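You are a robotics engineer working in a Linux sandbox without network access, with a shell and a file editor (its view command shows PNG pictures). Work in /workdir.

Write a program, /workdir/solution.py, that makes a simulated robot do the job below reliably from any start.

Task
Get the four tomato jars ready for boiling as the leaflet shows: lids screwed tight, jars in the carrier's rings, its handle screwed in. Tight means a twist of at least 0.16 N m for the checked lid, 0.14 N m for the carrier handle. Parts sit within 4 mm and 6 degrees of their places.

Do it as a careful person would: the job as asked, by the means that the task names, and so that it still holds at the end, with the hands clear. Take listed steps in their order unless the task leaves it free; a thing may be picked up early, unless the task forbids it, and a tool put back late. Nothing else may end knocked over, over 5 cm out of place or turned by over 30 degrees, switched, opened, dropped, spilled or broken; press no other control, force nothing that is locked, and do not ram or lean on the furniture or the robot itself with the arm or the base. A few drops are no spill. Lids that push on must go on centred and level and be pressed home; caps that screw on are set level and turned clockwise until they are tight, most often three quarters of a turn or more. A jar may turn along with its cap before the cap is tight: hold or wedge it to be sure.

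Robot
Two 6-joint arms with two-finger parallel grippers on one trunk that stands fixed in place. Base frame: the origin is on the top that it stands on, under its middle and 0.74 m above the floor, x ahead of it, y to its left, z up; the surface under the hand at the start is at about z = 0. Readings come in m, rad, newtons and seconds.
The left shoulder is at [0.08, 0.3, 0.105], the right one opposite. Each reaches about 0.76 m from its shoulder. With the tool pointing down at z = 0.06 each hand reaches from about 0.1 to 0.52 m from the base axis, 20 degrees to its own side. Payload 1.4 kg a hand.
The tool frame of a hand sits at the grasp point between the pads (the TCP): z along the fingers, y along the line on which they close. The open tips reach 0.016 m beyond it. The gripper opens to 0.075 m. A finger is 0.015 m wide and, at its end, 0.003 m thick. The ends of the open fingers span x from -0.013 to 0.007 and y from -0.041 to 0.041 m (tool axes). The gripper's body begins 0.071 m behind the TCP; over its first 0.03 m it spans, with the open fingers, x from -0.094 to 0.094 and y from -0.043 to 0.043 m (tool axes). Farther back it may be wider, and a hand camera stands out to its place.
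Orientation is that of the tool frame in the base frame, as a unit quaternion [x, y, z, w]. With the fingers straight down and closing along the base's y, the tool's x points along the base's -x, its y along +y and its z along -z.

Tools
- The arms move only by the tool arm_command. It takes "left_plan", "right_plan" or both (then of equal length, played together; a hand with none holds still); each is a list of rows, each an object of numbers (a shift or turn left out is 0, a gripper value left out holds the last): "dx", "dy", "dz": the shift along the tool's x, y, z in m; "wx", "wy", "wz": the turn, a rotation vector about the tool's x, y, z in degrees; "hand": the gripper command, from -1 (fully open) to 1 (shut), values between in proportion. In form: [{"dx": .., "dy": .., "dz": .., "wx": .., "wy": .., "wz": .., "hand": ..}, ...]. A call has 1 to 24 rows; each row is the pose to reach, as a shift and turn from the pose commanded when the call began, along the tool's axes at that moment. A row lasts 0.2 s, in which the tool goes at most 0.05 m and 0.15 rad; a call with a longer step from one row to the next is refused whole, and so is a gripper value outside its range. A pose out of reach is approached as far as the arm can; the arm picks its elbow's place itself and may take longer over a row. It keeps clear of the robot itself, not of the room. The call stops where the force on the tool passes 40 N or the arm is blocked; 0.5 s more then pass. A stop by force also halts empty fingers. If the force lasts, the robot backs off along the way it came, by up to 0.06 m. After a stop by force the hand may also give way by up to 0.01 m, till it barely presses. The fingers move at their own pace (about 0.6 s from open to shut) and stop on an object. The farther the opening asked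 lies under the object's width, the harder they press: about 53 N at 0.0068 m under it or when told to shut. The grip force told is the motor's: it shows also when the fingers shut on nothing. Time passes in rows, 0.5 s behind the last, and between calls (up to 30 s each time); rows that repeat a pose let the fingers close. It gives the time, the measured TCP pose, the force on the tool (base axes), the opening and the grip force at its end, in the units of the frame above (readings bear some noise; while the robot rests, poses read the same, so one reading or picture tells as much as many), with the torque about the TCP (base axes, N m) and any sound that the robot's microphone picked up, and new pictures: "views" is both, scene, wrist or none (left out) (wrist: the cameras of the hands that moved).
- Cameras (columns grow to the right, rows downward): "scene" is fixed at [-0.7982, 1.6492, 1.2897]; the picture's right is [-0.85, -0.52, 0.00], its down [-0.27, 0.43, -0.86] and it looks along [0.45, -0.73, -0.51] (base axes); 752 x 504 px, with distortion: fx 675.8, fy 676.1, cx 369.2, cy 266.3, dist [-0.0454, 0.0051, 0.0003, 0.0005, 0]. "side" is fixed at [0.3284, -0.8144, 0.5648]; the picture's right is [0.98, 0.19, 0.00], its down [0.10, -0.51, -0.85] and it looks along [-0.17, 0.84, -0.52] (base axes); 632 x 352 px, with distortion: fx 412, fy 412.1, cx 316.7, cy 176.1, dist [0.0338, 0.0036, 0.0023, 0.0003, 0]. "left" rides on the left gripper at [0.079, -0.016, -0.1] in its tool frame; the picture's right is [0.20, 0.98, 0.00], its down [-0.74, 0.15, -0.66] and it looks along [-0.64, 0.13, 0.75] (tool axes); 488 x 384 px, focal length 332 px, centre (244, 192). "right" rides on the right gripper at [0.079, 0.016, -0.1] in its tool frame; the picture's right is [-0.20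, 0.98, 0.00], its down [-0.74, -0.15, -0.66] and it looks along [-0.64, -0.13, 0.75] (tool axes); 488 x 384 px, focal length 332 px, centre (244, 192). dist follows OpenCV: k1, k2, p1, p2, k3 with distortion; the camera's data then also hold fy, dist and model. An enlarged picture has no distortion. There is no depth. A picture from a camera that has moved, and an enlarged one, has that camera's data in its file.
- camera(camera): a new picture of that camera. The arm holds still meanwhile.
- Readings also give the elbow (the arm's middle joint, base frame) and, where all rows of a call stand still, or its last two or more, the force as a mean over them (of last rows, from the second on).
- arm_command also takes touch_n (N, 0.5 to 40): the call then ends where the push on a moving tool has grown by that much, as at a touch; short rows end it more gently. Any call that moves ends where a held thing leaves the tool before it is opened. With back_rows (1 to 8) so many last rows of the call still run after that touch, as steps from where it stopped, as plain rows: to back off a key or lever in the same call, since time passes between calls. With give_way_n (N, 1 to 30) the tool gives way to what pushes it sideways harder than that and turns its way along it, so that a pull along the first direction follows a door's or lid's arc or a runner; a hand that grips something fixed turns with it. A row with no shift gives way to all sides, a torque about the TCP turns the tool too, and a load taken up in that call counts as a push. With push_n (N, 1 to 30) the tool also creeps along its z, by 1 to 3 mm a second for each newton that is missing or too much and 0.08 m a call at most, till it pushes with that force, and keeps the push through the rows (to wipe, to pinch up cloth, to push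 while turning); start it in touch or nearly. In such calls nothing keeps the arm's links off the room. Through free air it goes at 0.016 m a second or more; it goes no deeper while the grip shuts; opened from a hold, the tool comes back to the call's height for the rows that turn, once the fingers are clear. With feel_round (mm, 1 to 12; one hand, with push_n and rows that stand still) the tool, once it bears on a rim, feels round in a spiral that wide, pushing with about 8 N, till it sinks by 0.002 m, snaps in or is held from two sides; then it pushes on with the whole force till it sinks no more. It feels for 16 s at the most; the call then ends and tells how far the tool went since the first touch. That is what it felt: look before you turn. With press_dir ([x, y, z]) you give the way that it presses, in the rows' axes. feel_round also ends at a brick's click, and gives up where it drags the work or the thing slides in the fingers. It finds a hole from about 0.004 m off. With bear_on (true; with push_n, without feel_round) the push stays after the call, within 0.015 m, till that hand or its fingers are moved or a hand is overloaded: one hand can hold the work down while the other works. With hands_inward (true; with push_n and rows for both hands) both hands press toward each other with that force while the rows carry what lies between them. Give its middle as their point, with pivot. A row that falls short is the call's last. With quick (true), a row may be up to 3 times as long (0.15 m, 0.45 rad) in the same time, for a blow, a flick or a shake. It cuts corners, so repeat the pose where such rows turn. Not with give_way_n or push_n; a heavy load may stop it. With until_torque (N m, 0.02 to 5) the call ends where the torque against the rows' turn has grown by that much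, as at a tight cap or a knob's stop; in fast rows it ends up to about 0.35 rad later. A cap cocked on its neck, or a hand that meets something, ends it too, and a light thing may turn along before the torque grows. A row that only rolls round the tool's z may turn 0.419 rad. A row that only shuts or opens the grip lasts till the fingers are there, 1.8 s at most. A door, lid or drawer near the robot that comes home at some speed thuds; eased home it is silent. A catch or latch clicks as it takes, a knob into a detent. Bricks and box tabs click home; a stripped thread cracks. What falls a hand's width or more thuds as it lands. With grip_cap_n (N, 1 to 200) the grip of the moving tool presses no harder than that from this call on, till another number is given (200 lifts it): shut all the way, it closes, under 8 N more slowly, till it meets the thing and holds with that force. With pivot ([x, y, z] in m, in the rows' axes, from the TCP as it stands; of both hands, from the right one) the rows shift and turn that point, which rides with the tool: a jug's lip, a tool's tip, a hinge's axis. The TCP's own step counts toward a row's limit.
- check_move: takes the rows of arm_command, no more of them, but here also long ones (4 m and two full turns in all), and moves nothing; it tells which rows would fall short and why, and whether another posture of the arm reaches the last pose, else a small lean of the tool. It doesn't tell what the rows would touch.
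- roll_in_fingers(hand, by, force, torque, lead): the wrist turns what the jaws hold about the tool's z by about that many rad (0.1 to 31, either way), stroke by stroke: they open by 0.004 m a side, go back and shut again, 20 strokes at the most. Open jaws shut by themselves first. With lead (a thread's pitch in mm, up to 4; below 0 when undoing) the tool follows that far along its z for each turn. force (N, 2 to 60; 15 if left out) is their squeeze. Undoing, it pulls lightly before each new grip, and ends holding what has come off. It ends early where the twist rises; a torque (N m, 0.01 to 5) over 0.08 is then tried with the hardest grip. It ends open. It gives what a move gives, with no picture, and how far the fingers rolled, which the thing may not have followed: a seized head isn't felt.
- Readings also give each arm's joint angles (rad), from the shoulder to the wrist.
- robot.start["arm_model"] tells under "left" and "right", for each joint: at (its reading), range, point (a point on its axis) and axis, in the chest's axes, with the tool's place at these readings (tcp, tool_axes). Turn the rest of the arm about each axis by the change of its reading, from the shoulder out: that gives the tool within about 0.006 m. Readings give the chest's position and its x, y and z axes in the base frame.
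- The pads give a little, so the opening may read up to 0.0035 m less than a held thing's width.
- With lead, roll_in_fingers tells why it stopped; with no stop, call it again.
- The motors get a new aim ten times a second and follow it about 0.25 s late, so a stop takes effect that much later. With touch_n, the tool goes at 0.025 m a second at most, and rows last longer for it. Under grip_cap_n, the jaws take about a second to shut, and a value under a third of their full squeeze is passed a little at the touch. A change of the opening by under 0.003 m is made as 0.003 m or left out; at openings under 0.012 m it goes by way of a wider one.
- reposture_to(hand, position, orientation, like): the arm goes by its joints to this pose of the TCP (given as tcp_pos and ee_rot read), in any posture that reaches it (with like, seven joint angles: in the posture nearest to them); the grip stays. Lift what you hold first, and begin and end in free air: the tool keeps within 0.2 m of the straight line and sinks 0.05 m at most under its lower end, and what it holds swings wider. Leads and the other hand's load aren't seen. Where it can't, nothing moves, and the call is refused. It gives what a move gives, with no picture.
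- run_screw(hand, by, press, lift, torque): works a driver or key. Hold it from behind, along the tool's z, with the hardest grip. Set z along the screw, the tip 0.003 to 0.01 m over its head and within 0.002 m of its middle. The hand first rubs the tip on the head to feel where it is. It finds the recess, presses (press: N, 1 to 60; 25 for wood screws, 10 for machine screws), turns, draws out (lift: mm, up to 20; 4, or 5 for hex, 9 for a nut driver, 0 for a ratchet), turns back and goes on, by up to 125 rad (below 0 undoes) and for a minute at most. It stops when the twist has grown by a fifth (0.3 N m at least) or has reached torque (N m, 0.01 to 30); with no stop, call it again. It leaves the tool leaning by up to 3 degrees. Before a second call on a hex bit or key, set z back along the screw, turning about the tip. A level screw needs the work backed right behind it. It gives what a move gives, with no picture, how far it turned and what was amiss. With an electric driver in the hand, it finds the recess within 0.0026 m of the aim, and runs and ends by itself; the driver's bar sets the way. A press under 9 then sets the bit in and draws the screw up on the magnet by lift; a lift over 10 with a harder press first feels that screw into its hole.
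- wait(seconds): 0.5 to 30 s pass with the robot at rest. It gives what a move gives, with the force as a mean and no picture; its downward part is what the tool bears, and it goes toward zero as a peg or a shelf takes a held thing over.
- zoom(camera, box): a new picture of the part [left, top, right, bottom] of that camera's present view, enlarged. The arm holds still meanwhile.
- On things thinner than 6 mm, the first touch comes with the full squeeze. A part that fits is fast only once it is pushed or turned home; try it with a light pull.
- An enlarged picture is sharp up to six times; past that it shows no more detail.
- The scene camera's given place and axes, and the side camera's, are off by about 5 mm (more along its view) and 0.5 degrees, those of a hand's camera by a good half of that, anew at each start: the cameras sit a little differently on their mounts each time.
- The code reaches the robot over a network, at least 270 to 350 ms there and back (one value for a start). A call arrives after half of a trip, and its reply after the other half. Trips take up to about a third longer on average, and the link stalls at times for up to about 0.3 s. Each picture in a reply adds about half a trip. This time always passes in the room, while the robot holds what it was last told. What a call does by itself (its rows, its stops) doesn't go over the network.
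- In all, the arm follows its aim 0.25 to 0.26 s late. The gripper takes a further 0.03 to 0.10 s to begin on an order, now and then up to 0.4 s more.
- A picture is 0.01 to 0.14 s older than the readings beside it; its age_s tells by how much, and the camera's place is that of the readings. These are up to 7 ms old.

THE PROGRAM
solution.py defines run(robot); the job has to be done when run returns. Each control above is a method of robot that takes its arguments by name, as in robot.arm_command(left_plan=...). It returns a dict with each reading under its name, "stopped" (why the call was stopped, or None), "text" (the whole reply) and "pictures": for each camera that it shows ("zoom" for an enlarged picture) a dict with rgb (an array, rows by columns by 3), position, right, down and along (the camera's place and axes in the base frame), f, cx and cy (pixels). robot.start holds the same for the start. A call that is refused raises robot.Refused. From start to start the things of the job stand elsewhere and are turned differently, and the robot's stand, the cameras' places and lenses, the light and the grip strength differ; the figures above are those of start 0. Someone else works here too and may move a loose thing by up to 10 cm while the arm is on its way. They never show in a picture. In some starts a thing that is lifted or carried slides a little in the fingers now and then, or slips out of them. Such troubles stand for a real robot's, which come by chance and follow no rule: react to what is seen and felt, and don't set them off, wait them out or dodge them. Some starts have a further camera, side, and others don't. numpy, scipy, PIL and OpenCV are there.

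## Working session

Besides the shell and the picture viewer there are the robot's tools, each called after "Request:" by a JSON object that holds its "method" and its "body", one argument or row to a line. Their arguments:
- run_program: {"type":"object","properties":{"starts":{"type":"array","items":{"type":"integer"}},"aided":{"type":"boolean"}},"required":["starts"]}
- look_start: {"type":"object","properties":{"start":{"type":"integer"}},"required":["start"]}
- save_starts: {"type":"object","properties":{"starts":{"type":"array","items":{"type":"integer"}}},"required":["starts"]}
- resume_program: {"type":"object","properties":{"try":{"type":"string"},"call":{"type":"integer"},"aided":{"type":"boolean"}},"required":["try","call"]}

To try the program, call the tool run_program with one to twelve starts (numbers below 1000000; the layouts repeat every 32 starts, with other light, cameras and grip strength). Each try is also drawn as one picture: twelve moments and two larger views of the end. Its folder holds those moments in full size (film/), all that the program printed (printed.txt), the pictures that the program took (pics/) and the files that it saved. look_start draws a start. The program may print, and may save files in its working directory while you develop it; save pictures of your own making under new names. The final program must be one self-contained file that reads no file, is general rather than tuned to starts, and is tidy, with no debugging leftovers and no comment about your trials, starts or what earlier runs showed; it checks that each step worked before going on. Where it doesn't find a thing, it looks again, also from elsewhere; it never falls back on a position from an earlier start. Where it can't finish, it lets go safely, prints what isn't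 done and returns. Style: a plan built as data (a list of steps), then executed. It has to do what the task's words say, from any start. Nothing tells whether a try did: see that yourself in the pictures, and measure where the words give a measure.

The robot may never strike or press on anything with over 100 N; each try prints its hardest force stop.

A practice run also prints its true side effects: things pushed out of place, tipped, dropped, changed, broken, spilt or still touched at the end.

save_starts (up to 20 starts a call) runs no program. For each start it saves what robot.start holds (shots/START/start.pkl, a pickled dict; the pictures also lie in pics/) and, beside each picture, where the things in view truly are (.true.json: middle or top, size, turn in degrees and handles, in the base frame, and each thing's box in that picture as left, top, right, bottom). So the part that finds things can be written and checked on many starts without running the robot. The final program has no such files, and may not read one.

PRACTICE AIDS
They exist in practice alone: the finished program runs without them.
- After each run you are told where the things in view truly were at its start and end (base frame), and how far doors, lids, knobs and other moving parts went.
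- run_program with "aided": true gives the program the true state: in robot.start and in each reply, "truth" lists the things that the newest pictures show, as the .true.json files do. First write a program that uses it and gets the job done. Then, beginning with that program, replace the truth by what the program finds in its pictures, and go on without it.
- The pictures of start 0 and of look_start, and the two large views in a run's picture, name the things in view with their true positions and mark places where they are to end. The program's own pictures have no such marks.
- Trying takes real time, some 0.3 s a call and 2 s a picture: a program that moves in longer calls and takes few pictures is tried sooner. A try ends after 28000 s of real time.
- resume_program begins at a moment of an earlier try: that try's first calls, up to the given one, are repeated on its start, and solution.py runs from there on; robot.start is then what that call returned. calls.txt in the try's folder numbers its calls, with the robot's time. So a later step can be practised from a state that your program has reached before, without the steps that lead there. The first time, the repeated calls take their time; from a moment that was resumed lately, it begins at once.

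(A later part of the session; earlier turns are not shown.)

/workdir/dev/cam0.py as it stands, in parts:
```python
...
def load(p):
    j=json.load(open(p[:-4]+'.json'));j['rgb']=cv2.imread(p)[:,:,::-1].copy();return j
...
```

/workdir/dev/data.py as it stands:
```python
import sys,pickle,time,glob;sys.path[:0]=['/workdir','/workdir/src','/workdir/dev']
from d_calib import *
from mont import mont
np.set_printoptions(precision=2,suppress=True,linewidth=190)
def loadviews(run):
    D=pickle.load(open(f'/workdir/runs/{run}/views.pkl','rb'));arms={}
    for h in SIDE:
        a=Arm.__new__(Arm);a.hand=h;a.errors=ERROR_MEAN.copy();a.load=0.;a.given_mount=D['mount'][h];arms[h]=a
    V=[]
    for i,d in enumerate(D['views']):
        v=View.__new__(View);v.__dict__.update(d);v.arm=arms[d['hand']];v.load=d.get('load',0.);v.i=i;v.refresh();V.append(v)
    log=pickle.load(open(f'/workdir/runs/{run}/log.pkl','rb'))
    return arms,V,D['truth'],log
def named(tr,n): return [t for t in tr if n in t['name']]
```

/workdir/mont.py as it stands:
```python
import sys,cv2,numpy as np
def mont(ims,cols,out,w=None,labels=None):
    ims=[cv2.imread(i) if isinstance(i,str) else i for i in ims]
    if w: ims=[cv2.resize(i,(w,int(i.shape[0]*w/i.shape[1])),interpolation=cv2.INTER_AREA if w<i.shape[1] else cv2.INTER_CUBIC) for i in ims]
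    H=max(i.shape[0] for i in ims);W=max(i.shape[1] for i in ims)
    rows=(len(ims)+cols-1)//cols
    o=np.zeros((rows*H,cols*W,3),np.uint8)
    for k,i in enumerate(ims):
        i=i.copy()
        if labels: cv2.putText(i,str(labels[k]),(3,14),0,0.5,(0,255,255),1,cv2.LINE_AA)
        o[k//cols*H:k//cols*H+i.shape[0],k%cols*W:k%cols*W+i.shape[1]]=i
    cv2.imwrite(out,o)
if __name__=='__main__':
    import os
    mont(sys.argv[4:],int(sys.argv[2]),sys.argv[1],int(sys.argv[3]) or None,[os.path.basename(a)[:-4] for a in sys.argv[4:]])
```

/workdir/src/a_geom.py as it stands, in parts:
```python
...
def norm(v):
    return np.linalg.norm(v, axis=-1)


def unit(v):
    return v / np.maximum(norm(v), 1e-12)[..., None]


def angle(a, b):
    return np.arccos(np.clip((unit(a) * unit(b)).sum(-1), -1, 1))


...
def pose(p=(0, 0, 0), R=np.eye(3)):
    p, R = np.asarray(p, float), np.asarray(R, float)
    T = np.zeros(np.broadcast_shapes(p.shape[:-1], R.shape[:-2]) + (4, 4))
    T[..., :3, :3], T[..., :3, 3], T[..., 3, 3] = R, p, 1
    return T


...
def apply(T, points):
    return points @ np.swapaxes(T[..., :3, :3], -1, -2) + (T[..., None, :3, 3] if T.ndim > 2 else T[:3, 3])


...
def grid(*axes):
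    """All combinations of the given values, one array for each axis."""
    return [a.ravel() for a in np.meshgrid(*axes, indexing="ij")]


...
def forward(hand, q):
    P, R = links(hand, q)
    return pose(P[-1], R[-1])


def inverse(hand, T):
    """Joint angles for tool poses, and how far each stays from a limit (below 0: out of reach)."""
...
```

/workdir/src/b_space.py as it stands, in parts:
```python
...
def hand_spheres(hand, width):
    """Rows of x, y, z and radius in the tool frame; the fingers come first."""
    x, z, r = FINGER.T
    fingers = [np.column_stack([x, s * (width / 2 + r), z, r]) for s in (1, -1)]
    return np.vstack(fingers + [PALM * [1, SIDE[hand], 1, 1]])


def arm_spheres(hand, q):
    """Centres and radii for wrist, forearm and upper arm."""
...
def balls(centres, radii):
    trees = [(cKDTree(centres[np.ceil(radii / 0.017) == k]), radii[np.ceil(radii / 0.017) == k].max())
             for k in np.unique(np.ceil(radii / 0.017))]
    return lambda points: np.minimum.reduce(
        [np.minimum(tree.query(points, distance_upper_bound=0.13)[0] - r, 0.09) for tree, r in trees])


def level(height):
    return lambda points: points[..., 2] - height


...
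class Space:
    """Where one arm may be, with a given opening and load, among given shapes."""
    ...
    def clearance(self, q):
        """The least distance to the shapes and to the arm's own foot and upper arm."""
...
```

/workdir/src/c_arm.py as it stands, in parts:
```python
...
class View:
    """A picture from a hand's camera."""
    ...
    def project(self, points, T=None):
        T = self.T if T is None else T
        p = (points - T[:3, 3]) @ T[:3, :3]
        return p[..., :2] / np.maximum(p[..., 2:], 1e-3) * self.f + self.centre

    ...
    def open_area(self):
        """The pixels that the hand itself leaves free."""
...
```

View /workdir/v/a.png

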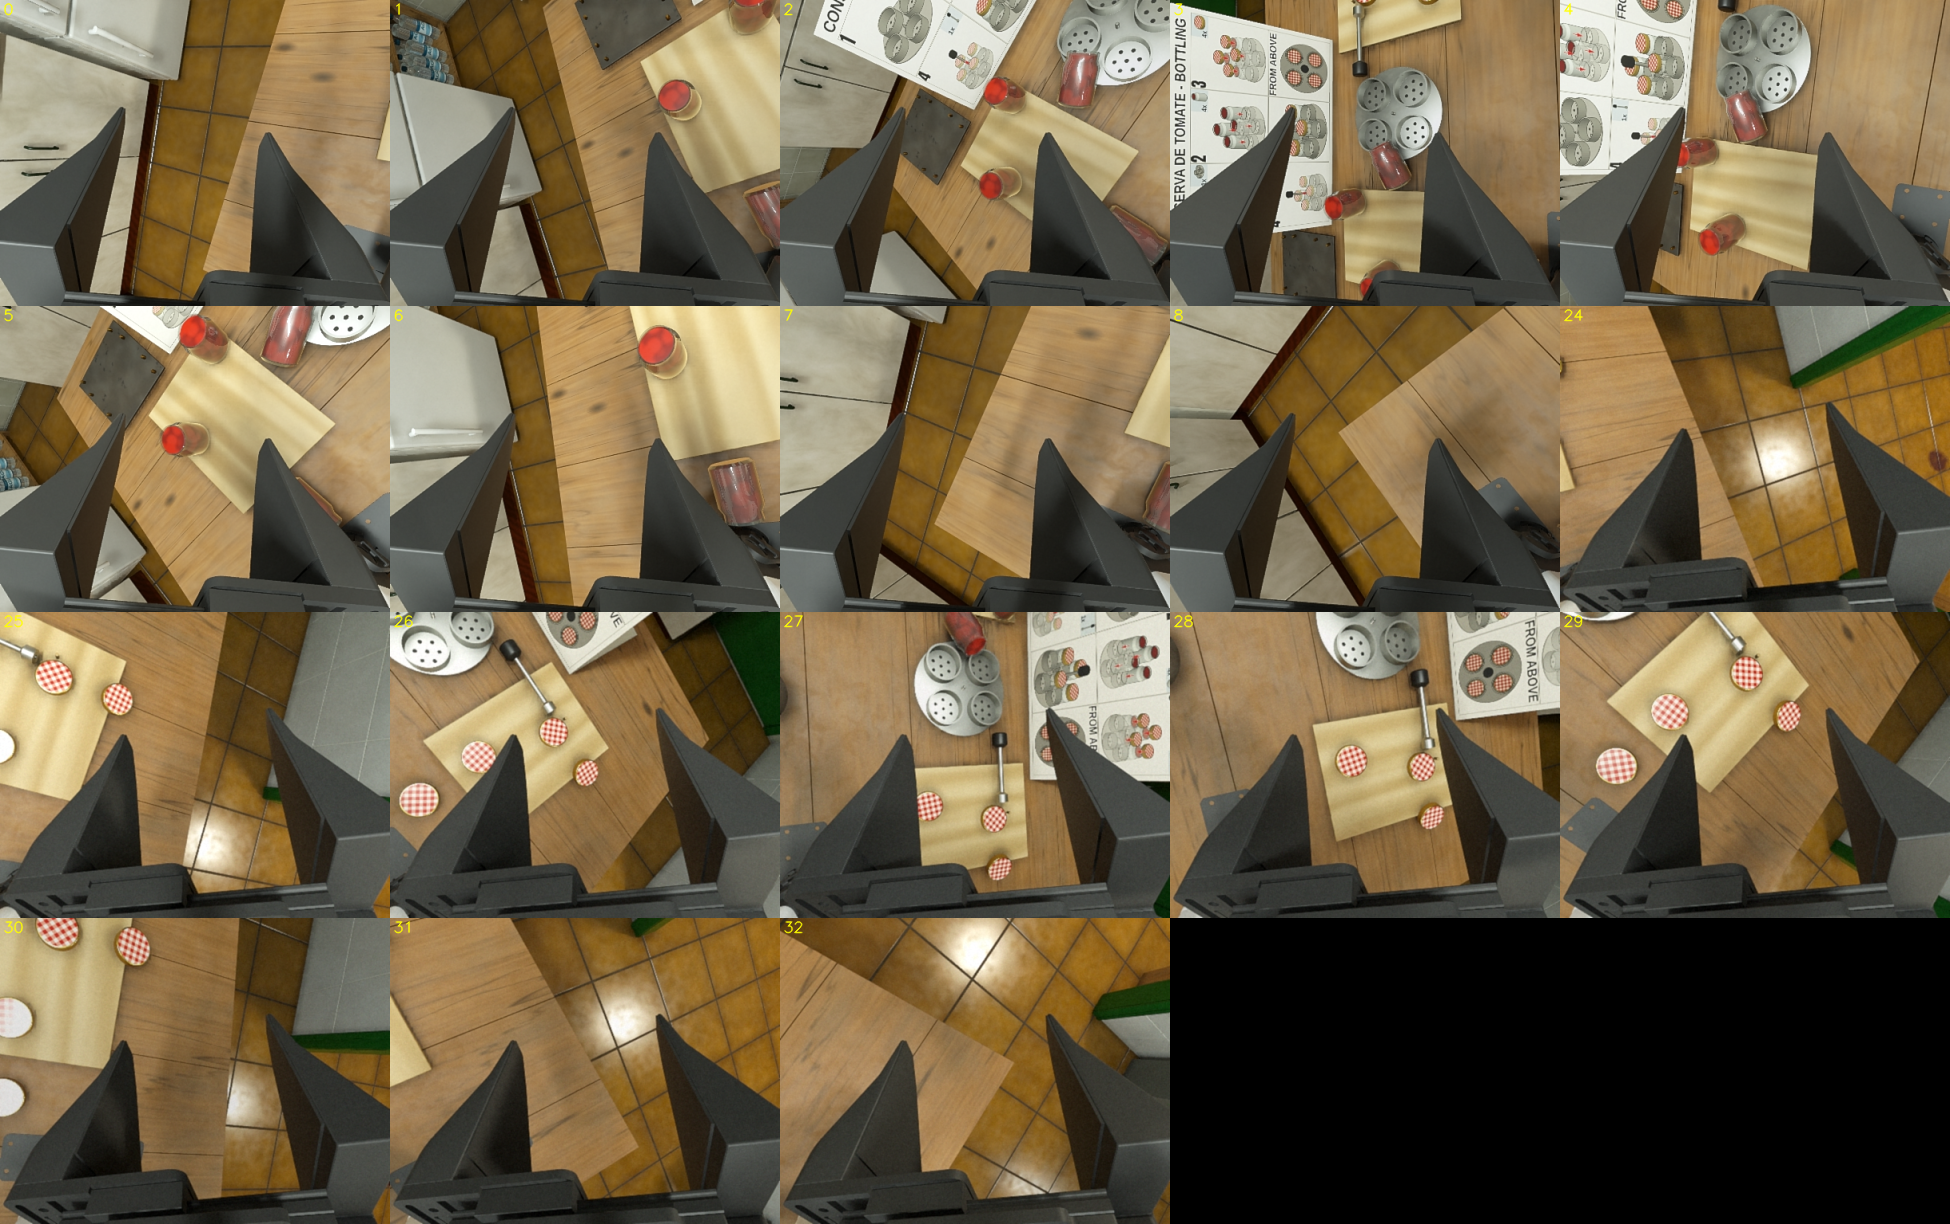

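View /workdir/v/b.png

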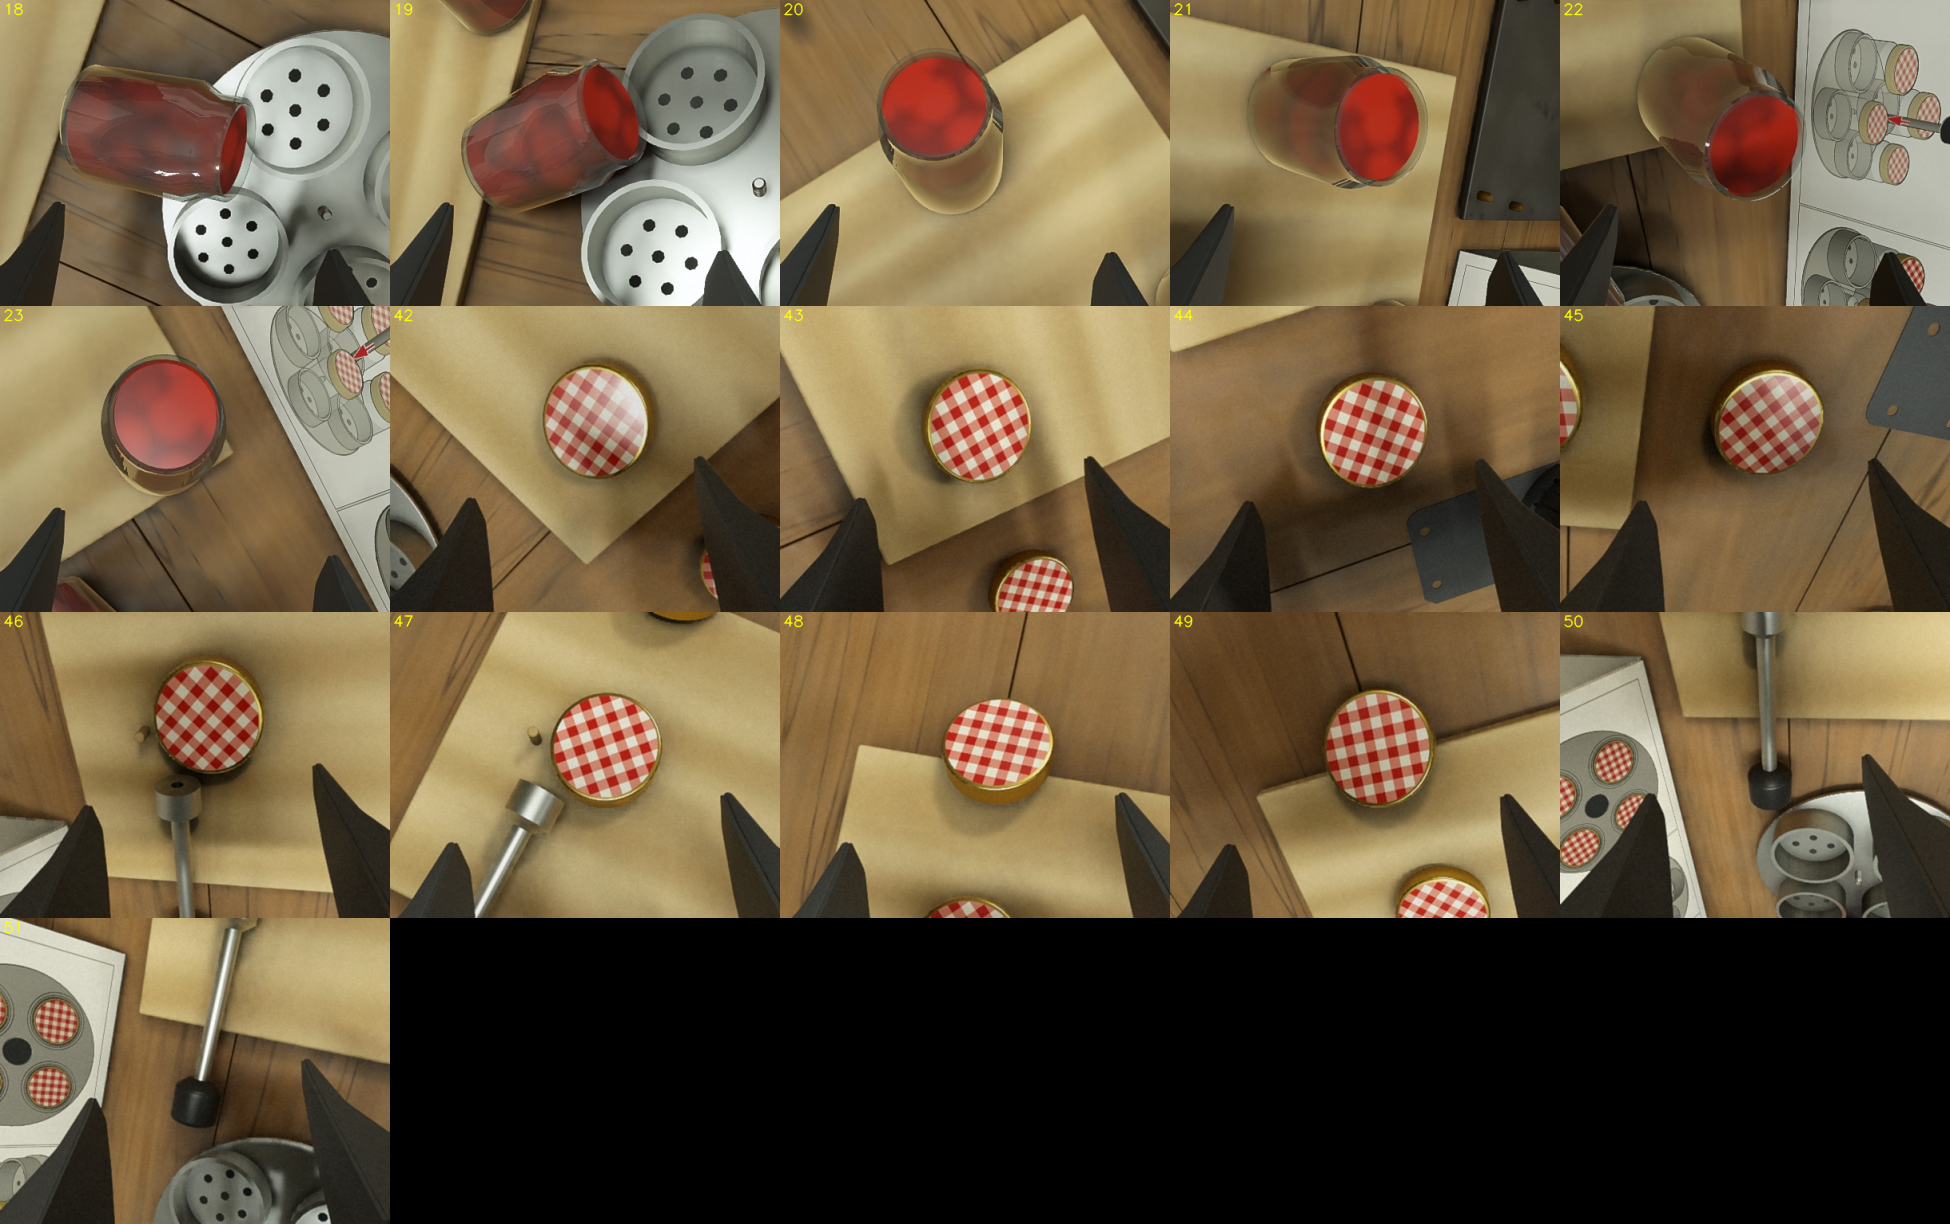

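```bash
cd /workdir/dev; cat > t24.py <<'E'
from data import *
import json
class R: pass
ims=[]
for s in range(32):
    st=pickle.load(open(f'../shots/{s}/start.pkl','rb'));r=R();r.start=st
    out=[]
    for h in SIDE:
        a=Arm(r,h);v=View(a,st['pictures'][h]);rgb=v.rgb.astype(float)
        fing=cv2.erode((~v.open_area()).astype(np.uint8),np.ones((25,25)))>0
        f=np.median(rgb[fing],0);op=v.open_area();p=rgb[op];y=(p[:,1]-p[:,2])/(p.sum(1)+25);hue=np.degrees(np.arctan2(p[:,0]-p[:,1],p[:,1]-p[:,2]))
        wh=p[(y<.07)&(p.min(1)>140)&(p.max(1)<250)];w=np.median(wh,0) if len(wh)>2000 else np.full(3,np.nan)
        wood=(y>.08)&(hue<70)&(hue>0)
        hist=np.histogram(hue[wood],np.arange(0,71,2))[0];pk=[2*i+1 for i in range(1,34) if hist[i]>=hist[max(0,i-3):i+4].max() and hist[i]>2500]
        out.append(f'{h[0]} fing {f/f[1]} {f[1]:.0f} white {w/w[1]} y {np.percentile(y[wood],[10,50,90]) if wood.any() else 0} hue {pk}')
    print(s,' | '.join(out))
t=json.load(open('../shots/2/pics/000_scene.true.json'));print([o for o in t['things'] if 'handle' in o['name'] or 'board' in o['name'] or 'leaf' in o['name']])
for s in range(32):
    t=json.load(open(f'../shots/{s}/pics/000_scene.true.json'))['things'];print(s,[(o['name'][:3],o['centre'][:2],o['yaw']) for o in t if o['name'] in('lid board','jar board','preserves leaflet')],end=';')
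E
python3 t24.py
```

```text
0 l fing [1.15 1.   0.85] 46 white [1.04 1.   0.87] y [0.09 0.12 0.13] hue [27, 39] | r fing [1.14 1.   0.83] 36 white [1.04 1.   0.94] y [0.09 0.12 0.14] hue [23, 41]
1 l fing [0.98 1.   0.97] 58 white [1.04 1.   0.86] y [0.08 0.1  0.12] hue [25, 35] | r fing [0.98 1.   0.91] 64 white [1.05 1.   0.85] y [0.09 0.11 0.2 ] hue [31]
2 l fing [1.06 1.   0.86] 49 white [1.   1.   0.93] y [0.09 0.12 0.14] hue [35] | r fing [1.05 1.   0.82] 39 white [1.08 1.   0.91] y [0.1  0.13 0.15] hue [21, 39]
3 l fing [1.03 1.   0.94] 62 white [1.01 1.   0.9 ] y [0.08 0.1  0.12] hue [39] | r fing [1.   1.   0.94] 50 white [1.06 1.   0.83] y [0.09 0.11 0.2 ] hue [25, 37]
4 l fing [1.17 1.   0.81] 36 white [1.06 1.   0.89] y [0.1  0.12 0.15] hue [27, 41] | r fing [1.14 1.   0.76] 51 white [1.03 1.   0.89] y [0.11 0.14 0.21] hue [37]
5 l fing [1.12 1.   0.84] 51 white [1.03 1.   0.91] y [0.09 0.12 0.14] hue [23, 31, 39] | r fing [1.12 1.   0.85] 59 white [1.01 1.   0.94] y [0.1  0.13 0.2 ] hue [39]
6 l fing [1.14 1.   0.84] 43 white [1.05 1.   0.93] y [0.09 0.11 0.13] hue [29, 41] | r fing [1.08 1.   0.79] 38 white [1.03 1.   0.84] y [0.1  0.12 0.15] hue [23, 41]
7 l fing [1.06 1.   0.82] 50 white [1.01 1.   0.88] y [0.1  0.14 0.23] hue [27, 37] | r fing [1.08 1.   0.79] 48 white [1.03 1.   0.89] y [0.1  0.12 0.15] hue [25, 35]
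8 l fing [0.98 1.   0.94] 52 white [0.97 1.   0.94] y [0.08 0.1  0.12] hue [19, 33] | r fing [1.   1.   0.84] 50 white [0.94 1.   0.97] y [0.1  0.12 0.2 ] hue [19, 27, 37]
9 l fing [1.15 1.   0.8 ] 41 white [1.04 1.   0.92] y [0.1  0.13 0.15] hue [41] | r fing [1.15 1.   0.74] 46 white [nan nan nan] y [0.1  0.14 0.18] hue [21, 39]
10 l fing [1.14 1.   0.86] 63 white [1.09 1.   0.89] y [0.09 0.12 0.14] hue [35] | r fing [1.1  1.   0.78] 49 white [1.08 1.   0.82] y [0.1  0.13 0.15] hue [23, 41]
11 l fing [1.06 1.   0.9 ] 68 white [1.05 1.   0.85] y [0.09 0.11 0.13] hue [33] | r fing [1.05 1.   0.88] 60 white [0.97 1.   0.98] y [0.1  0.12 0.14] hue [33, 41]
12 l fing [1.09 1.   0.89] 47 white [1.01 1.   0.9 ] y [0.08 0.1  0.12] hue [27, 41] | r fing [1.03 1.   0.81] 59 white [0.98 1.   0.97] y [0.09 0.12 0.2 ] hue [35]
13 l fing [1.19 1.   0.81] 47 white [1.07 1.   0.9 ] y [0.09 0.12 0.14] hue [41] | r fing [1.14 1.   0.82] 65 white [1.04 1.   0.91] y [0.11 0.13 0.15] hue [35, 43]
14 l fing [1.09 1.   0.82] 66 white [1.05 1.   0.91] y [0.1  0.13 0.15] hue [31] | r fing [1.11 1.   0.75] 44 white [1.03 1.   0.91] y [0.09 0.14 0.16] hue [19, 41]
15 l fing [1.   1.   0.95] 55 white [1.01 1.   0.88] y [0.09 0.11 0.12] hue [25, 35] | r fing [0.98 1.   0.92] 61 white [1.03 1.   0.83] y [0.09 0.11 0.14] hue [33]
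16 l fing [1.11 1.   0.86] 37 white [1.04 1.   0.93] y [0.09 0.12 0.14] hue [27, 43] | r fing [1.02 1.   0.82] 49 white [0.98 1.   0.98] y [0.09 0.12 0.2 ] hue [19, 39]
17 l fing [1.1  1.   0.83] 48 white [1.03 1.   0.92] y [0.09 0.12 0.21] hue [35] | r fing [1.1 1.  0.8] 49 white [1.04 1.   0.89] y [0.1  0.12 0.14] hue [25, 39]
18 l fing [1.12 1.   0.85] 48 white [1.08 1.   0.88] y [0.09 0.11 0.13] hue [31, 43] | r fing [1.17 1.   0.81] 42 white [1.11 1.   0.8 ] y [0.11 0.13 0.2 ] hue [29, 43]
19 l fing [1.11 1.   0.8 ] 35 white [1.06 1.   0.8 ] y [0.1  0.13 0.21] hue [23, 39] | r fing [1.17 1.   0.76] 29 white [1.06 1.   0.92] y [0.1  0.12 0.14] hue [29, 45]
20 l fing [1.09 1.   0.77] 43 white [1.03 1.   0.83] y [0.1  0.13 0.19] hue [15, 31] | r fing [1.09 1.   0.84] 43 white [1.02 1.   0.91] y [0.1  0.13 0.15] hue [27, 39]
21 l fing [1.06 1.   0.87] 69 white [1.02 1.   0.9 ] y [0.09 0.12 0.13] hue [31] | r fing [1.1  1.   0.81] 52 white [1.07 1.   0.91] y [0.1  0.13 0.15] hue [25, 41]
22 l fing [1.12 1.   0.83] 41 white [1.02 1.   0.93] y [0.1  0.12 0.14] hue [37] | r fing [1.15 1.   0.79] 33 white [1.05 1.   0.94] y [0.1  0.12 0.14] hue [29, 45]
23 l fing [1.06 1.   0.81] 52 white [1.02 1.   0.9 ] y [0.09 0.12 0.14] hue [19, 31] | r fing [1.07 1.   0.8 ] 46 white [0.98 1.   0.92] y [0.09 0.12 0.14] hue [15, 33]
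24 l fing [1.02 1.   0.92] 50 white [0.99 1.   0.96] y [0.08 0.1  0.13] hue [21, 39] | r fing [1.14 1.   0.88] 57 white [1.02 1.   0.96] y [0.1  0.12 0.19] hue [43]
25 l fing [1.07 1.   0.83] 41 white [1.   1.   0.92] y [0.09 0.11 0.14] hue [19, 35] | r fing [1.04 1.   0.77] 53 white [1.04 1.   0.86] y [0.11 0.13 0.2 ] hue [23, 39]
26 l fing [1.13 1.   0.85] 46 white [1.05 1.   0.91] y [0.09 0.12 0.14] hue [29, 43] | r fing [1.09 1.   0.86] 66 white [1.01 1.   0.91] y [0.11 0.13 0.19] hue [35]
27 l fing [1.09 1.   0.86] 44 white [1.04 1.   0.9 ] y [0.09 0.11 0.13] hue [27, 41] | r fing [1.15 1.   0.79] 53 white [1.05 1.   0.89] y [0.11 0.14 0.21] hue [43]
28 l fing [1.02 1.   0.88] 40 white [0.99 1.   0.93] y [0.09 0.11 0.14] hue [33] | r fing [0.98 1.   0.85] 47 white [1.03 1.   0.82] y [0.1  0.13 0.2 ] hue [11, 31]
29 l fing [1.23 1.   0.73] 44 white [1.11 1.   0.83] y [0.09 0.13 0.16] hue [31, 43] | r fing [1.07 1.   0.67] 57 white [1.03 1.   0.85] y [0.11 0.15 0.21] hue [21, 37]
30 l fing [1.12 1.   0.8 ] 51 white [1.04 1.   0.88] y [0.1  0.13 0.15] hue [35] | r fing [1.05 1.   0.83] 42 white [1.01 1.   0.94] y [0.09 0.13 0.15] hue [15, 37]
31 l fing [1.04 1.   0.87] 54 white [1.   1.   0.84] y [0.09 0.11 0.13] hue [33] | r fing [0.97 1.   0.76] 34 white [1.01 1.   0.97] y [0.09 0.12 0.14] hue [13, 35]
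[{'name': 'carrier handle', 'centre': [0.405, -0.13, 0.019], 'size': [0.032, 0.032, 0.138], 'yaw': 88.0, 'tilt': 93, 'foot_top_z': [-0.001, 0.039], 'box': [431, 284, 477, 316]}, {'name': 'jar board', 'centre': [0.335, 0.277, 0.005], 'size': [0.2, 0.26, 0.01], 'yaw': -90.0, 'tilt': 0, 'foot_top_z': [0.0, 0.01], 'box': [182, 184, 352, 298]}, {'name': 'lid board', 'centre': [0.335, -0.223, 0.011], 'size': [0.2, 0.26, 0.022], 'yaw': -90.0, 'tilt': 0, 'foot_top_z': [0.0, 0.022], 'box': [391, 296, 589, 466]}, {'name': 'preserves leaflet', 'centre': [0.589, 0.046, 0.133], 'size': [0.42, 0.193, 0.265], 'yaw': -92.0, 'tilt': 0, 'foot_top_z': [0.0, 0.265], 'box': [337, 54, 584, 279]}, {'name': 'hoop board', 'centre': [0.215, -0.263, -0.26], 'size': [0.27, 0.32, 0.01], 'yaw': -90.0, 'tilt': 0, 'foot_top_z': [-0.265, -0.255]}]
0 [('jar', [0.331, 0.28], -86.0), ('lid', [0.337, -0.229], -90.0), ('pre', [0.595, 0.027], -90.0)];1 [('jar', [0.336, 0.362], -88.0), ('lid', [0.319, -0.129], -90.0), ('pre', [0.598, 0.113], -89.0)];2 [('jar', [0.335, 0.277], -90.0), ('lid', [0.335, -0.223], -90.0), ('pre', [0.589, 0.046], -92.0)];3 [('jar', [0.324, 0.394], -86.0), ('lid', [0.335, -0.123], -90.0), ('pre', [0.587, 0.101], -91.0)];4 [('jar', [0.323, 0.369], -93.0), ('lid', [0.335, -0.123], -90.0), ('pre', [0.595, 0.127], -90.0)];5 [('jar', [0.337, 0.39], -86.0), ('lid', [0.327, -0.128], -92.0), ('pre', [0.595, 0.127], -90.0)];6 [('jar', [0.344, 0.278], -89.0), ('lid', [0.336, -0.212], -94.0), ('pre', [0.595, 0.043], -90.0)];7 [('lid', [0.285, -0.373], -90.0), ('pre', [0.545, -0.123], -90.0), ('jar', [0.277, 0.129], -86.0)];8 [('jar', [0.3, 0.363], -97.0), ('lid', [0.346, -0.116], -86.0), ('pre', [0.595, 0.127], -90.0)];9 [('jar', [0.26, 0.3], -85.0), ('lid', [0.293, -0.183], -95.0), ('pre', [0.552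, 0.068], -90.0)];10 [('jar', [0.301, 0.255], -92.0), ('lid', [0.335, -0.223], -90.0), ('pre', [0.599, 0.025], -90.0)];11 [('jar', [0.325, 0.339], -81.0), ('lid', [0.344, -0.163], -91.0), ('pre', [0.598, 0.021], -90.0)];12 [('jar', [0.335, 0.377], -90.0), ('lid', [0.335, -0.123], -90.0), ('pre', [0.593, 0.132], -90.0)];13 [('jar', [0.335, 0.327], -90.0), ('lid', [0.335, -0.173], -90.0), ('pre', [0.596, 0.063], -90.0)];14 [('jar', [0.327, 0.281], -90.0), ('lid', [0.348, -0.224], -88.0), ('pre', [0.595, 0.027], -90.0)];15 [('jar', [0.3, 0.327], -83.0), ('lid', [0.346, -0.162], -93.0), ('pre', [0.595, 0.077], -90.0)];16 [('jar', [0.327, 0.379], -90.0), ('lid', [0.335, -0.123], -90.0), ('pre', [0.595, 0.127], -90.0)];17 [('lid', [0.335, -0.342], -98.0), ('jar', [0.339, 0.187], -93.0), ('pre', [0.601, -0.072], -90.0)];18 [('jar', [0.323, 0.4], -78.0), ('lid', [0.332, -0.142], -90.0), ('pre', [0.595, 0.127], -90.0)];19 [('lid', [0.335, -0.323], -90.0), ('jar', [0.329, 0.164], -84.0), ('pre', [0.585, -0.066], -89.0)];20 [('lid', [0.34, -0.329], -89.0), ('jar', [0.335, 0.177], -90.0), ('pre', [0.591, -0.095], -92.0)];21 [('jar', [0.334, 0.277], -88.0), ('lid', [0.317, -0.22], -90.0), ('pre', [0.594, 0.039], -90.0)];22 [('jar', [0.335, 0.277], -90.0), ('lid', [0.311, -0.243], -90.0), ('pre', [0.59, 0.01], -91.0)];23 [('lid', [0.335, -0.273], -90.0), ('jar', [0.334, 0.238], -83.0), ('pre', [0.595, -0.012], -90.0)];24 [('lid', [0.341, -0.132], -88.0), ('jar', [0.321, 0.403], -96.0)];25 [('jar', [0.335, 0.377], -90.0), ('lid', [0.335, -0.123], -90.0), ('pre', [0.595, 0.127], -90.0)];26 [('jar', [0.285, 0.327], -90.0), ('lid', [0.298, -0.167], -93.0), ('pre', [0.545, 0.077], -90.0)];27 [('jar', [0.335, 0.377], -90.0), ('lid', [0.335, -0.123], -90.0), ('pre', [0.593, 0.152], -90.0)];28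 [('jar', [0.337, 0.377], -87.0), ('lid', [0.335, -0.123], -90.0), ('pre', [0.597, 0.15], -89.0)];29 [('jar', [0.335, 0.377], -90.0), ('lid', [0.335, -0.123], -90.0), ('pre', [0.591, 0.099], -88.0)];30 [('jar', [0.314, 0.269], -93.0), ('lid', [0.348, -0.226], -88.0), ('pre', [0.595, 0.027], -90.0)];31 [('jar', [0.342, 0.284], -88.0), ('lid', [0.335, -0.223], -90.0), ('pre', [0.595, 0.027], -90.0)];
```

```bash
cd /workdir/dev; cat > t25.py <<'E'
from data import *
class R: pass
st=pickle.load(open('../shots/0/start.pkl','rb'));r=R();r.start=st
a=Arm(r,'left');v=View(a,st['pictures']['left']);op=cv2.erode(v.open_area().astype(np.uint8),np.ones((25,25)),borderValue=0)
PARK=np.array([-.9,-.6,1.7,1.45,1.57,0])
c,rr=arm_spheres('right',PARK);S=hand_spheres('right',.075)
shapes=[level(.10),box(pose([.44,0,0],rot(1,.45)),[0,-.4,-.1],[.3,.4,.3]),balls(np.r_[c,apply(forward('right',PARK),S[:,:3])],np.r_[rr,S[:,3]])]+MAST
sp=Space(a,shapes);rng=np.random.default_rng(0)
q=rng.uniform([-1.6,-1.0,.9,.7,.8,-1.9],[1.3,.5,2.3,1.42,2.3,1.9],(60000,6))
C=forward('left',q)@a.mount;k=(C[:,2,2]<-.72)&(C[:,2,3]>.3);q=q[k];q=q[inverse('left',forward('left',q))[1]>.08];q=q[sp.clearance(q)>.05];print(len(q))
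x,y=grid(np.arange(0,.51,.025),np.arange(-.18,.63,.025));P=np.c_[x,y,0*x+.03];P=P[(norm(P[:,:2]-[.06,.3])>.085)&(norm(P[:,:2])>.09)&((P[:,0]>.09)|(P[:,1]>.37))]
C=forward('left',q)@a.mount;W=np.zeros((len(q),len(P)),np.float32)
for i in range(len(q)):
    px=v.project(P,C[i]).astype(int);ok=(px[:,0]>=0)&(px[:,0]<488)&(px[:,1]>=0)&(px[:,1]<384);ok[ok]=op[px[ok,1],px[ok,0]]>0
    d=C[i,:3,3]-P;W[i]=ok*np.clip((.62-norm(d))/.15,0,1)*np.clip((rad(58)-angle(d,Z))/.25,0,1)
    k=np.nonzero(W[i])[0]
    if len(k):
        cs,rs=arm_spheres('left',q[i]);cs=np.r_[cs,[[.06,.3,.04],[.07,.3,.1]]];rs=np.r_[rs,.04,.045];u=unit(d[k]);t=np.clip(((cs[None]-P[k,None])*u[:,None]).sum(-1),0,norm(d[k])[:,None]-.02)
        W[i,k]*=(norm(P[k,None]+t[...,None]*u[:,None]-cs)>rs+.01).all(1)
want=np.where(P[:,1]<0,1.5,3.2);N=8
def val(cov): return (1-(1-np.minimum(cov/want,1))**2).mean(-1)
ch=[]
for k in range(N): ch.append(val(W[ch].sum(0)+W).argmax())
for it in range(4):
    for k in range(N): o=ch[:k]+ch[k+1:];near=np.min(norm(C[:,None,:3,3]-C[o][None,:,:3,3]),1);ch[k]=(val(W[o].sum(0)+W)+.15*np.minimum(near,.1)).argmax()
print(val(W[ch].sum(0)));ch=sorted(ch,key=lambda i:q[i,5]);print(q[ch]);print(C[ch,:3,3]);cov=(W[ch]>.3).sum(0)
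for xx in np.unique(P[:,0])[::-1]: print('%.2f'%xx,''.join(str(cov[k[0]]) if len(k:=np.nonzero((P[:,0]==xx)&(P[:,1]==yy))[0]) else ' ' for yy in np.unique(P[:,1])[::-1]))
E
time python3 t25.py
```

```text
0Traceback (most recent call last):
  File "/workdir/dev/t25.py", line 23, in <module>
    for k in range(N): ch.append(val(W[ch].sum(0)+W).argmax())
                                 ~~~~~~~~~~~~~~~~~~~~~~~~~~^^
ValueError: attempt to get argmax of an empty sequence

real	0m0.831s
user	0m0.695s
sys	0m0.120s
```

```bash
cd /workdir/dev; cat > t26.py <<'E'
from data import *
class R: pass
st=pickle.load(open('../shots/0/start.pkl','rb'));r=R();r.start=st
a=Arm(r,'left')
for q in ([-.2,-.52,1.55,1.43,1.05,1.8],[-.15,-.73,1.79,1.45,1.25,1.95],[-.9,-.6,1.7,1.45,1.57,0],[0,-.6,1.7,1.45,1.57,0],HOME):
    q=np.array(q);T=forward('left',q);C=T@a.mount;print(T[:3,3],T[:3,2],C[:3,3],C[:3,2],Space(a,[level(0)]).clearance(q))
E
python3 t26.py
```

```text
[0.28 0.22 0.37] [ 0.63 -0.38 -0.67] [0.23 0.2  0.48] [ 0.35  0.22 -0.91] [0.11]
[0.24 0.24 0.31] [ 0.6  -0.23 -0.77] [0.21 0.2  0.43] [ 0.19  0.32 -0.93] [0.11]
[0.16 0.42 0.26] [ 0.35  0.44 -0.83] [0.1  0.32 0.3 ] [ 0.49  0.83 -0.27] [0.06]
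[0.22 0.3  0.26] [ 0.56 -0.   -0.83] [0.1  0.28 0.3 ] [ 0.95  0.13 -0.27] [0.06]
[0.4  0.3  0.13] [-0. -0. -1.] [0.32 0.28 0.23] [ 0.64  0.13 -0.75] [0.1]
```

```bash
cd /workdir/dev; sed -i 's/shapes=\[level(.10),/shapes=[level(.03),box(pose(),[.19,-1,0],[1,1,.1]),/; s/(60000,6)/(150000,6)/; s/q=q\[sp.clearance(q)>.05\]/q=q[sp.clearance(q)>.05][:5000]/' t25.py; time python3 t25.py
```

```text
0Traceback (most recent call last):
  File "/workdir/dev/t25.py", line 23, in <module>
    for k in range(N): ch.append(val(W[ch].sum(0)+W).argmax())
                                 ~~~~~~~~~~~~~~~~~~~~~~~~~~^^
ValueError: attempt to get argmax of an empty sequence

real	0m0.981s
user	0m1.016s
sys	0m0.125s
```

```bash
cd /workdir/dev; python3 - <<'E'
src=open('t25.py').read().split("C=forward('left',q)@a.mount;k=")[0]
exec(src)
C=forward('left',q)@a.mount;k=(C[:,2,2]<-.72)&(C[:,2,3]>.3);q=q[k];print(len(q));q=q[inverse('left',forward('left',q))[1]>.08][:2000];print(len(q))
for s in shapes: print(np.percentile(Space(a,[s]).clearance(q),[10,50,90,100]))
E
```

```text
6070
2000
[0.08 0.09 0.09 0.09]
[0.06 0.09 0.1  0.12]
[0.07 0.16 0.17 0.18]
[0.04 0.04 0.04 0.04]
[0.11 0.17 0.18 0.18]
[0.09 0.17 0.18 0.18]
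```

```bash
cd /workdir/dev; sed -i 's/q=q\[sp.clearance(q)>.05\]\[:5000\]/q=q[(sp.clearance(q)>.035)\&(Space(a,shapes[:3]+MAST).clearance(q)>.055)][:6000]/; s/(150000,6)/(250000,6)/' t25.py; time python3 t25.py
```

```text
6000
0.8689917207371248
[[ 0.53 -0.32  1.72  1.42  1.13  1.22]
 [ 0.04 -0.21  1.54  1.36  0.99  1.55]
 [-0.7  -0.35  1.77  1.28  1.38  1.59]
 [-0.84 -0.8   2.12  1.39  0.92  1.66]
 [-1.49 -0.47  1.77  1.4   0.98  1.73]
 [-1.19 -0.68  1.83  1.41  0.95  1.76]
 [ 0.3  -0.52  1.72  1.31  1.02  1.81]
 [ 0.46 -0.01  1.69  0.96  0.82  1.85]]
[[0.14 0.1  0.37]
 [0.28 0.15 0.43]
 [0.32 0.35 0.36]
 [0.23 0.28 0.37]
 [0.21 0.47 0.42]
 [0.23 0.36 0.44]
 [0.19 0.12 0.45]
 [0.3  0.04 0.39]]
0.50 223221111221111222222111121221111
0.48 233332222322322333332212221222211
0.45 233333222333443333333433321222121
0.43 333333322333445533333443332333222
0.40 223333333343455543334444332333222
0.38 233333333444444544334444432333222
0.35 233333333454444444444444443333221
0.33 233333334444233323335444443333211
0.30 233333344334333322334333443333111
0.28 233333444333432322244333332332111
0.25 233333223333411111222223332222111
0.23 333333222333311122221223332221111
0.20 333333222234221222212233342221111
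0.18 333323222221233333321233332221111
0.15 333222122210123122233333322221111
0.12 33222211121    022222223222221111
0.10 3222221001      21222221111121111
0.08 1112121001                       
0.05 1111111000                       
0.03 1111111010                       
0.00 1111000010                       
real	0m3.924s
user	0m3.750s
sys	0m0.337s
```

```bash
cd /workdir/dev; python3 - <<'E'
import pickle,numpy as np
for s in range(32):
    st=pickle.load(open(f'../shots/{s}/start.pkl','rb'))
    if abs(st['left_tcp_pos'][1]-.3)>.02 or abs(st['right_tcp_pos'][1]+.3)>.02 or abs(st['left_tcp_pos'][2]-.13)>.01: print(s,st['left_tcp_pos'],st['left_joint angles'],st['right_tcp_pos'])
print(st.keys())
E
cat t14.py; cat ../runs/009_start15/notes.txt | cut -c1-260 | head -60
```

```text
3 [0.3997, 0.2972, 0.1122] [0.005, 0.428, 0.0, 1.353, 1.353, 1.566, 0.009] [0.3985, -0.2971, 0.1312]
5 [0.3992, 0.2972, 0.1183] [0.003, 0.428, 0.0, 1.33, 1.377, 1.564, 0.009] [0.3985, -0.2974, 0.1309]
8 [0.3998, 0.2973, 0.1174] [0.005, 0.429, 0.0, 1.33, 1.374, 1.566, 0.009] [0.3984, -0.2974, 0.1309]
12 [0.3998, 0.2974, 0.1134] [0.003, 0.429, 0.0, 1.347, 1.358, 1.566, 0.01] [0.3978, -0.2979, 0.1314]
14 [0.3999, 0.2967, 0.1137] [0.005, 0.429, 0.0, 1.346, 1.358, 1.564, 0.007] [0.3989, -0.2973, 0.131]
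24 [0.1856, 0.5283, 0.1323] [-0.929, 0.045, 0.0, 1.752, 1.342, 1.578, -0.923] [0.3983, -0.297, 0.1312]
dict_keys(['stopped', 'text', 'time_s', 'left_tcp_pos', 'left_ee_rot', 'left_force', 'left_torque', 'left_width', 'left_grip_force', 'left_joint angles', 'left_elbow', 'right_tcp_pos', 'right_ee_rot', 'right_force', 'right_torque', 'right_width', 'right_grip_force', 'right_joint angles', 'right_elbow', 'chest position', 'chest axes', 'pictures', 'arm_model'])
from data import *
for run in sys.argv[1:]:
    arms,V,tr,log=loadviews(run);c=named(tr,'jar carrier')[0];C0=pose([*c['centre'][:2],0],rot(2,rad(c['yaw'])))
    tips={}
    for h in SIDE:
        sv=[v for v in V if v.hand==h and v.tag=='survey'];tips[h]=(sv[0],finger_tips(sv))
    S={}
    for it in range(2):
        for v in V:
            v.refresh()
            if v.tag in('calib','survey') and v.i not in S:
                s=sight_carrier(v,C0[:3,3])
                if s and s.holes.sum()>12: S[v.i]=s
        L=list(S.values());C=calibrate(list(arms.values()),L,laid_flat(L[0].carrier(C0)),tips)
        print(run,len(S),'C err',untwist(inv(C0)@C)[[0,1,5]]*[1e3,1e3,57])
    for h,a in arms.items():
        e=a.errors;print(' ',h,np.degrees(e[:6]).round(1),np.degrees(e[7:12]),(e[12:15]*1e3).round(1),np.degrees(e[15:18]).round(1),(e[18:21]*1e3).round(1),np.degrees(e[21:]).round(1),'tip',(tips[h][0].project(fingertips(h),a.mount)-tips[h][1]).ravel().round(1))
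        E=np.array([untwist(inv(C)@s.carrier(C))*[1e3,1e3,1e3,57,57,57] for s in L if s.view.hand==h]);print('     n',len(E),'rms',np.sqrt((E**2).mean(0)),'max',np.abs(E).max(0))
    pickle.dump((L,tips),open(f'/workdir/dev/{run}.sight','wb'))
lid 0 tilt 0 0.00499674849073422 0.009096922703014754 jar [0.251, 0.022, 0.05] 91.0
above t 239.4 p [ 230.8 -188.8   75.6]  off [-0.2 -4.8 -1.4 -0.4  0.4 -0.1] F [-0.3  0.2  2.1] M [0.01 0.02 0.06] w 75.0 g 0 
 wait t 241.3 p [ 230.8 -188.8   75.6]  off [-0.2 -4.8 -1.4 -0.4  0.4 -0.1] F [0.3 0.  1.3] M [ 0.04 -0.02 -0.01] w 75.0 g 0 
 wait t 243.2 p [ 230.8 -188.8   75.6]  off [-0.2 -4.8 -1.4 -0.4  0.4 -0.1] F [ 0.8 -0.5  1.3] M [-0.02  0.03  0.01] w 75.0 g 0 
 wait t 245.1 p [ 230.8 -188.8   75.6]  off [-0.2 -4.8 -1.4 -0.4  0.4 -0.1] F [-0.2  0.7  0.7] M [-0.03  0.04  0.01] w 75.0 g 0 
 wait t 246.9 p [ 230.8 -188.8   75.6]  off [-0.2 -4.8 -1.4 -0.4  0.4 -0.1] F [0.3 0.2 1.5] M [0.03 0.02 0.03] w 75.0 g 0 
at t 248.9 p [ 229.9 -186.6   26.1]  off [-1.1 -2.6 -0.9 -0.3  0.4 -0.2] F [-0.5 -0.4  2.9] M [0.   0.06 0.08] w 75.0 g 0 
at t 252.2 p [ 231.5 -183.5   26.8]  off [ 0.5  0.5 -0.2  0.1 -0.2 -0.1] F [ 1.6  0.3 -1.1] M [0.   0.02 0.08] w 75.0 g 0 
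shut t 254.0 p [ 232.1 -182.2   26.7]  off [ 1.1  1.8 -0.3  0.2 -0.5 -0.1] F [1.2 0.4 0.6] M [0.01 0.   0.05] w 52.2 g 52 
  truth ([0.231, -0.184, 0.016], 176.0, 0)
lifted t 256.0 p [ 232.6 -182.2   76.7]  off [ 1.6  1.8 -0.3  0.2 -0.4 -0.3] F [-0.3  0.7 -1.9] M [ 0.   -0.03  0.02] w 52.2 g 52 
  truth ([0.232, -0.183, 0.066], 176.0, 0)
over t 260.7 p [250.4  22.4 118. ]  off [-0.6  0.4  0.  -0.   0.1 -0. ] F [0.5 0.3 0. ] M [-0.04 -0.04 -0.01] w 52.2 g 52 
  truth ([0.25, 0.021, 0.106], 165.0, 1)
down t 263.2 p [250.3  22.8 115.8]  off [-0.7  0.8 17.8  0.  -0.  -0.1] F [-2.4 -2.  -1.3] M [ 0.03 -0.05  0.04] w 52.2 g 52 stopped in row 3 (right hand): the force on the tool changed by as much as was asked; the commanded pose now lies on the row's line, as
  truth ([0.25, 0.022, 0.105], 165.0, 0) ([0.251, 0.022, 0.05], 91.0, 0)
stroke 0 t 267.1 p [250.3  22.9 115.9]  off [ -0.7   0.9  17.9  -0.2   0.2 -40.1] F [4.4 5.9 1.5] M [-0.04  0.05  0.09] w 52.2 g 53 
     right joints allow a turn about the tool's z of: [0.698, -3.316]
  truth [0.248, 0.023, 0.104] 125.0 1 [0.251, 0.022, 0.05] 91.0 0
stroke 0 t 270.2 p [251.3  22.7 116.7]  off [  0.3   0.7  18.7  -0.2   0.  -80. ] F [3.5 3.4 2. ] M [ 0.02 -0.01  0.04] w 52.2 g 52 
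     right joints allow a turn about the tool's z of: [0.0, -4.014]
  truth [0.251, 0.023, 0.105] 85.0 0 [0.251, 0.022, 0.05] 91.0 0
  regrip t 279.5 p [251.3  21.9 116.7]  off [ 0.3 -0.1 18.7 -0.  -0.1  0.2] F [-2.8 -3.6 -2.2] M [ 0.01 -0.03 -0.05] w 0.0 g 34 
stroke 1 t 281.8 p [251.2  20.2 115.9]  off [  0.2  -1.8  17.9  -0.    0.3 -39.2] F [4.4 4.6 1.6] M [-0.06 -0.02  0.04] w 0.0 g 34 
     right joints allow a turn about the tool's z of: [0.873, -3.316]
  truth [0.402, 0.05, 0.006] -143.0 0 [0.251, 0.022, 0.05] 91.0 0
stroke 1 t 284.6 p [251.3  20.7 117.1]  off [  0.3  -1.3  19.1   0.1   0.2 -79.2] F [4.  4.5 1.8] M [0.05 0.02 0.05] w 0.0 g 34 
     right joints allow a turn about the tool's z of: [0.175, -4.014]
  truth [0.402, 0.05, 0.006] -143.0 0 [0.251, 0.022, 0.05] 91.0 0
```

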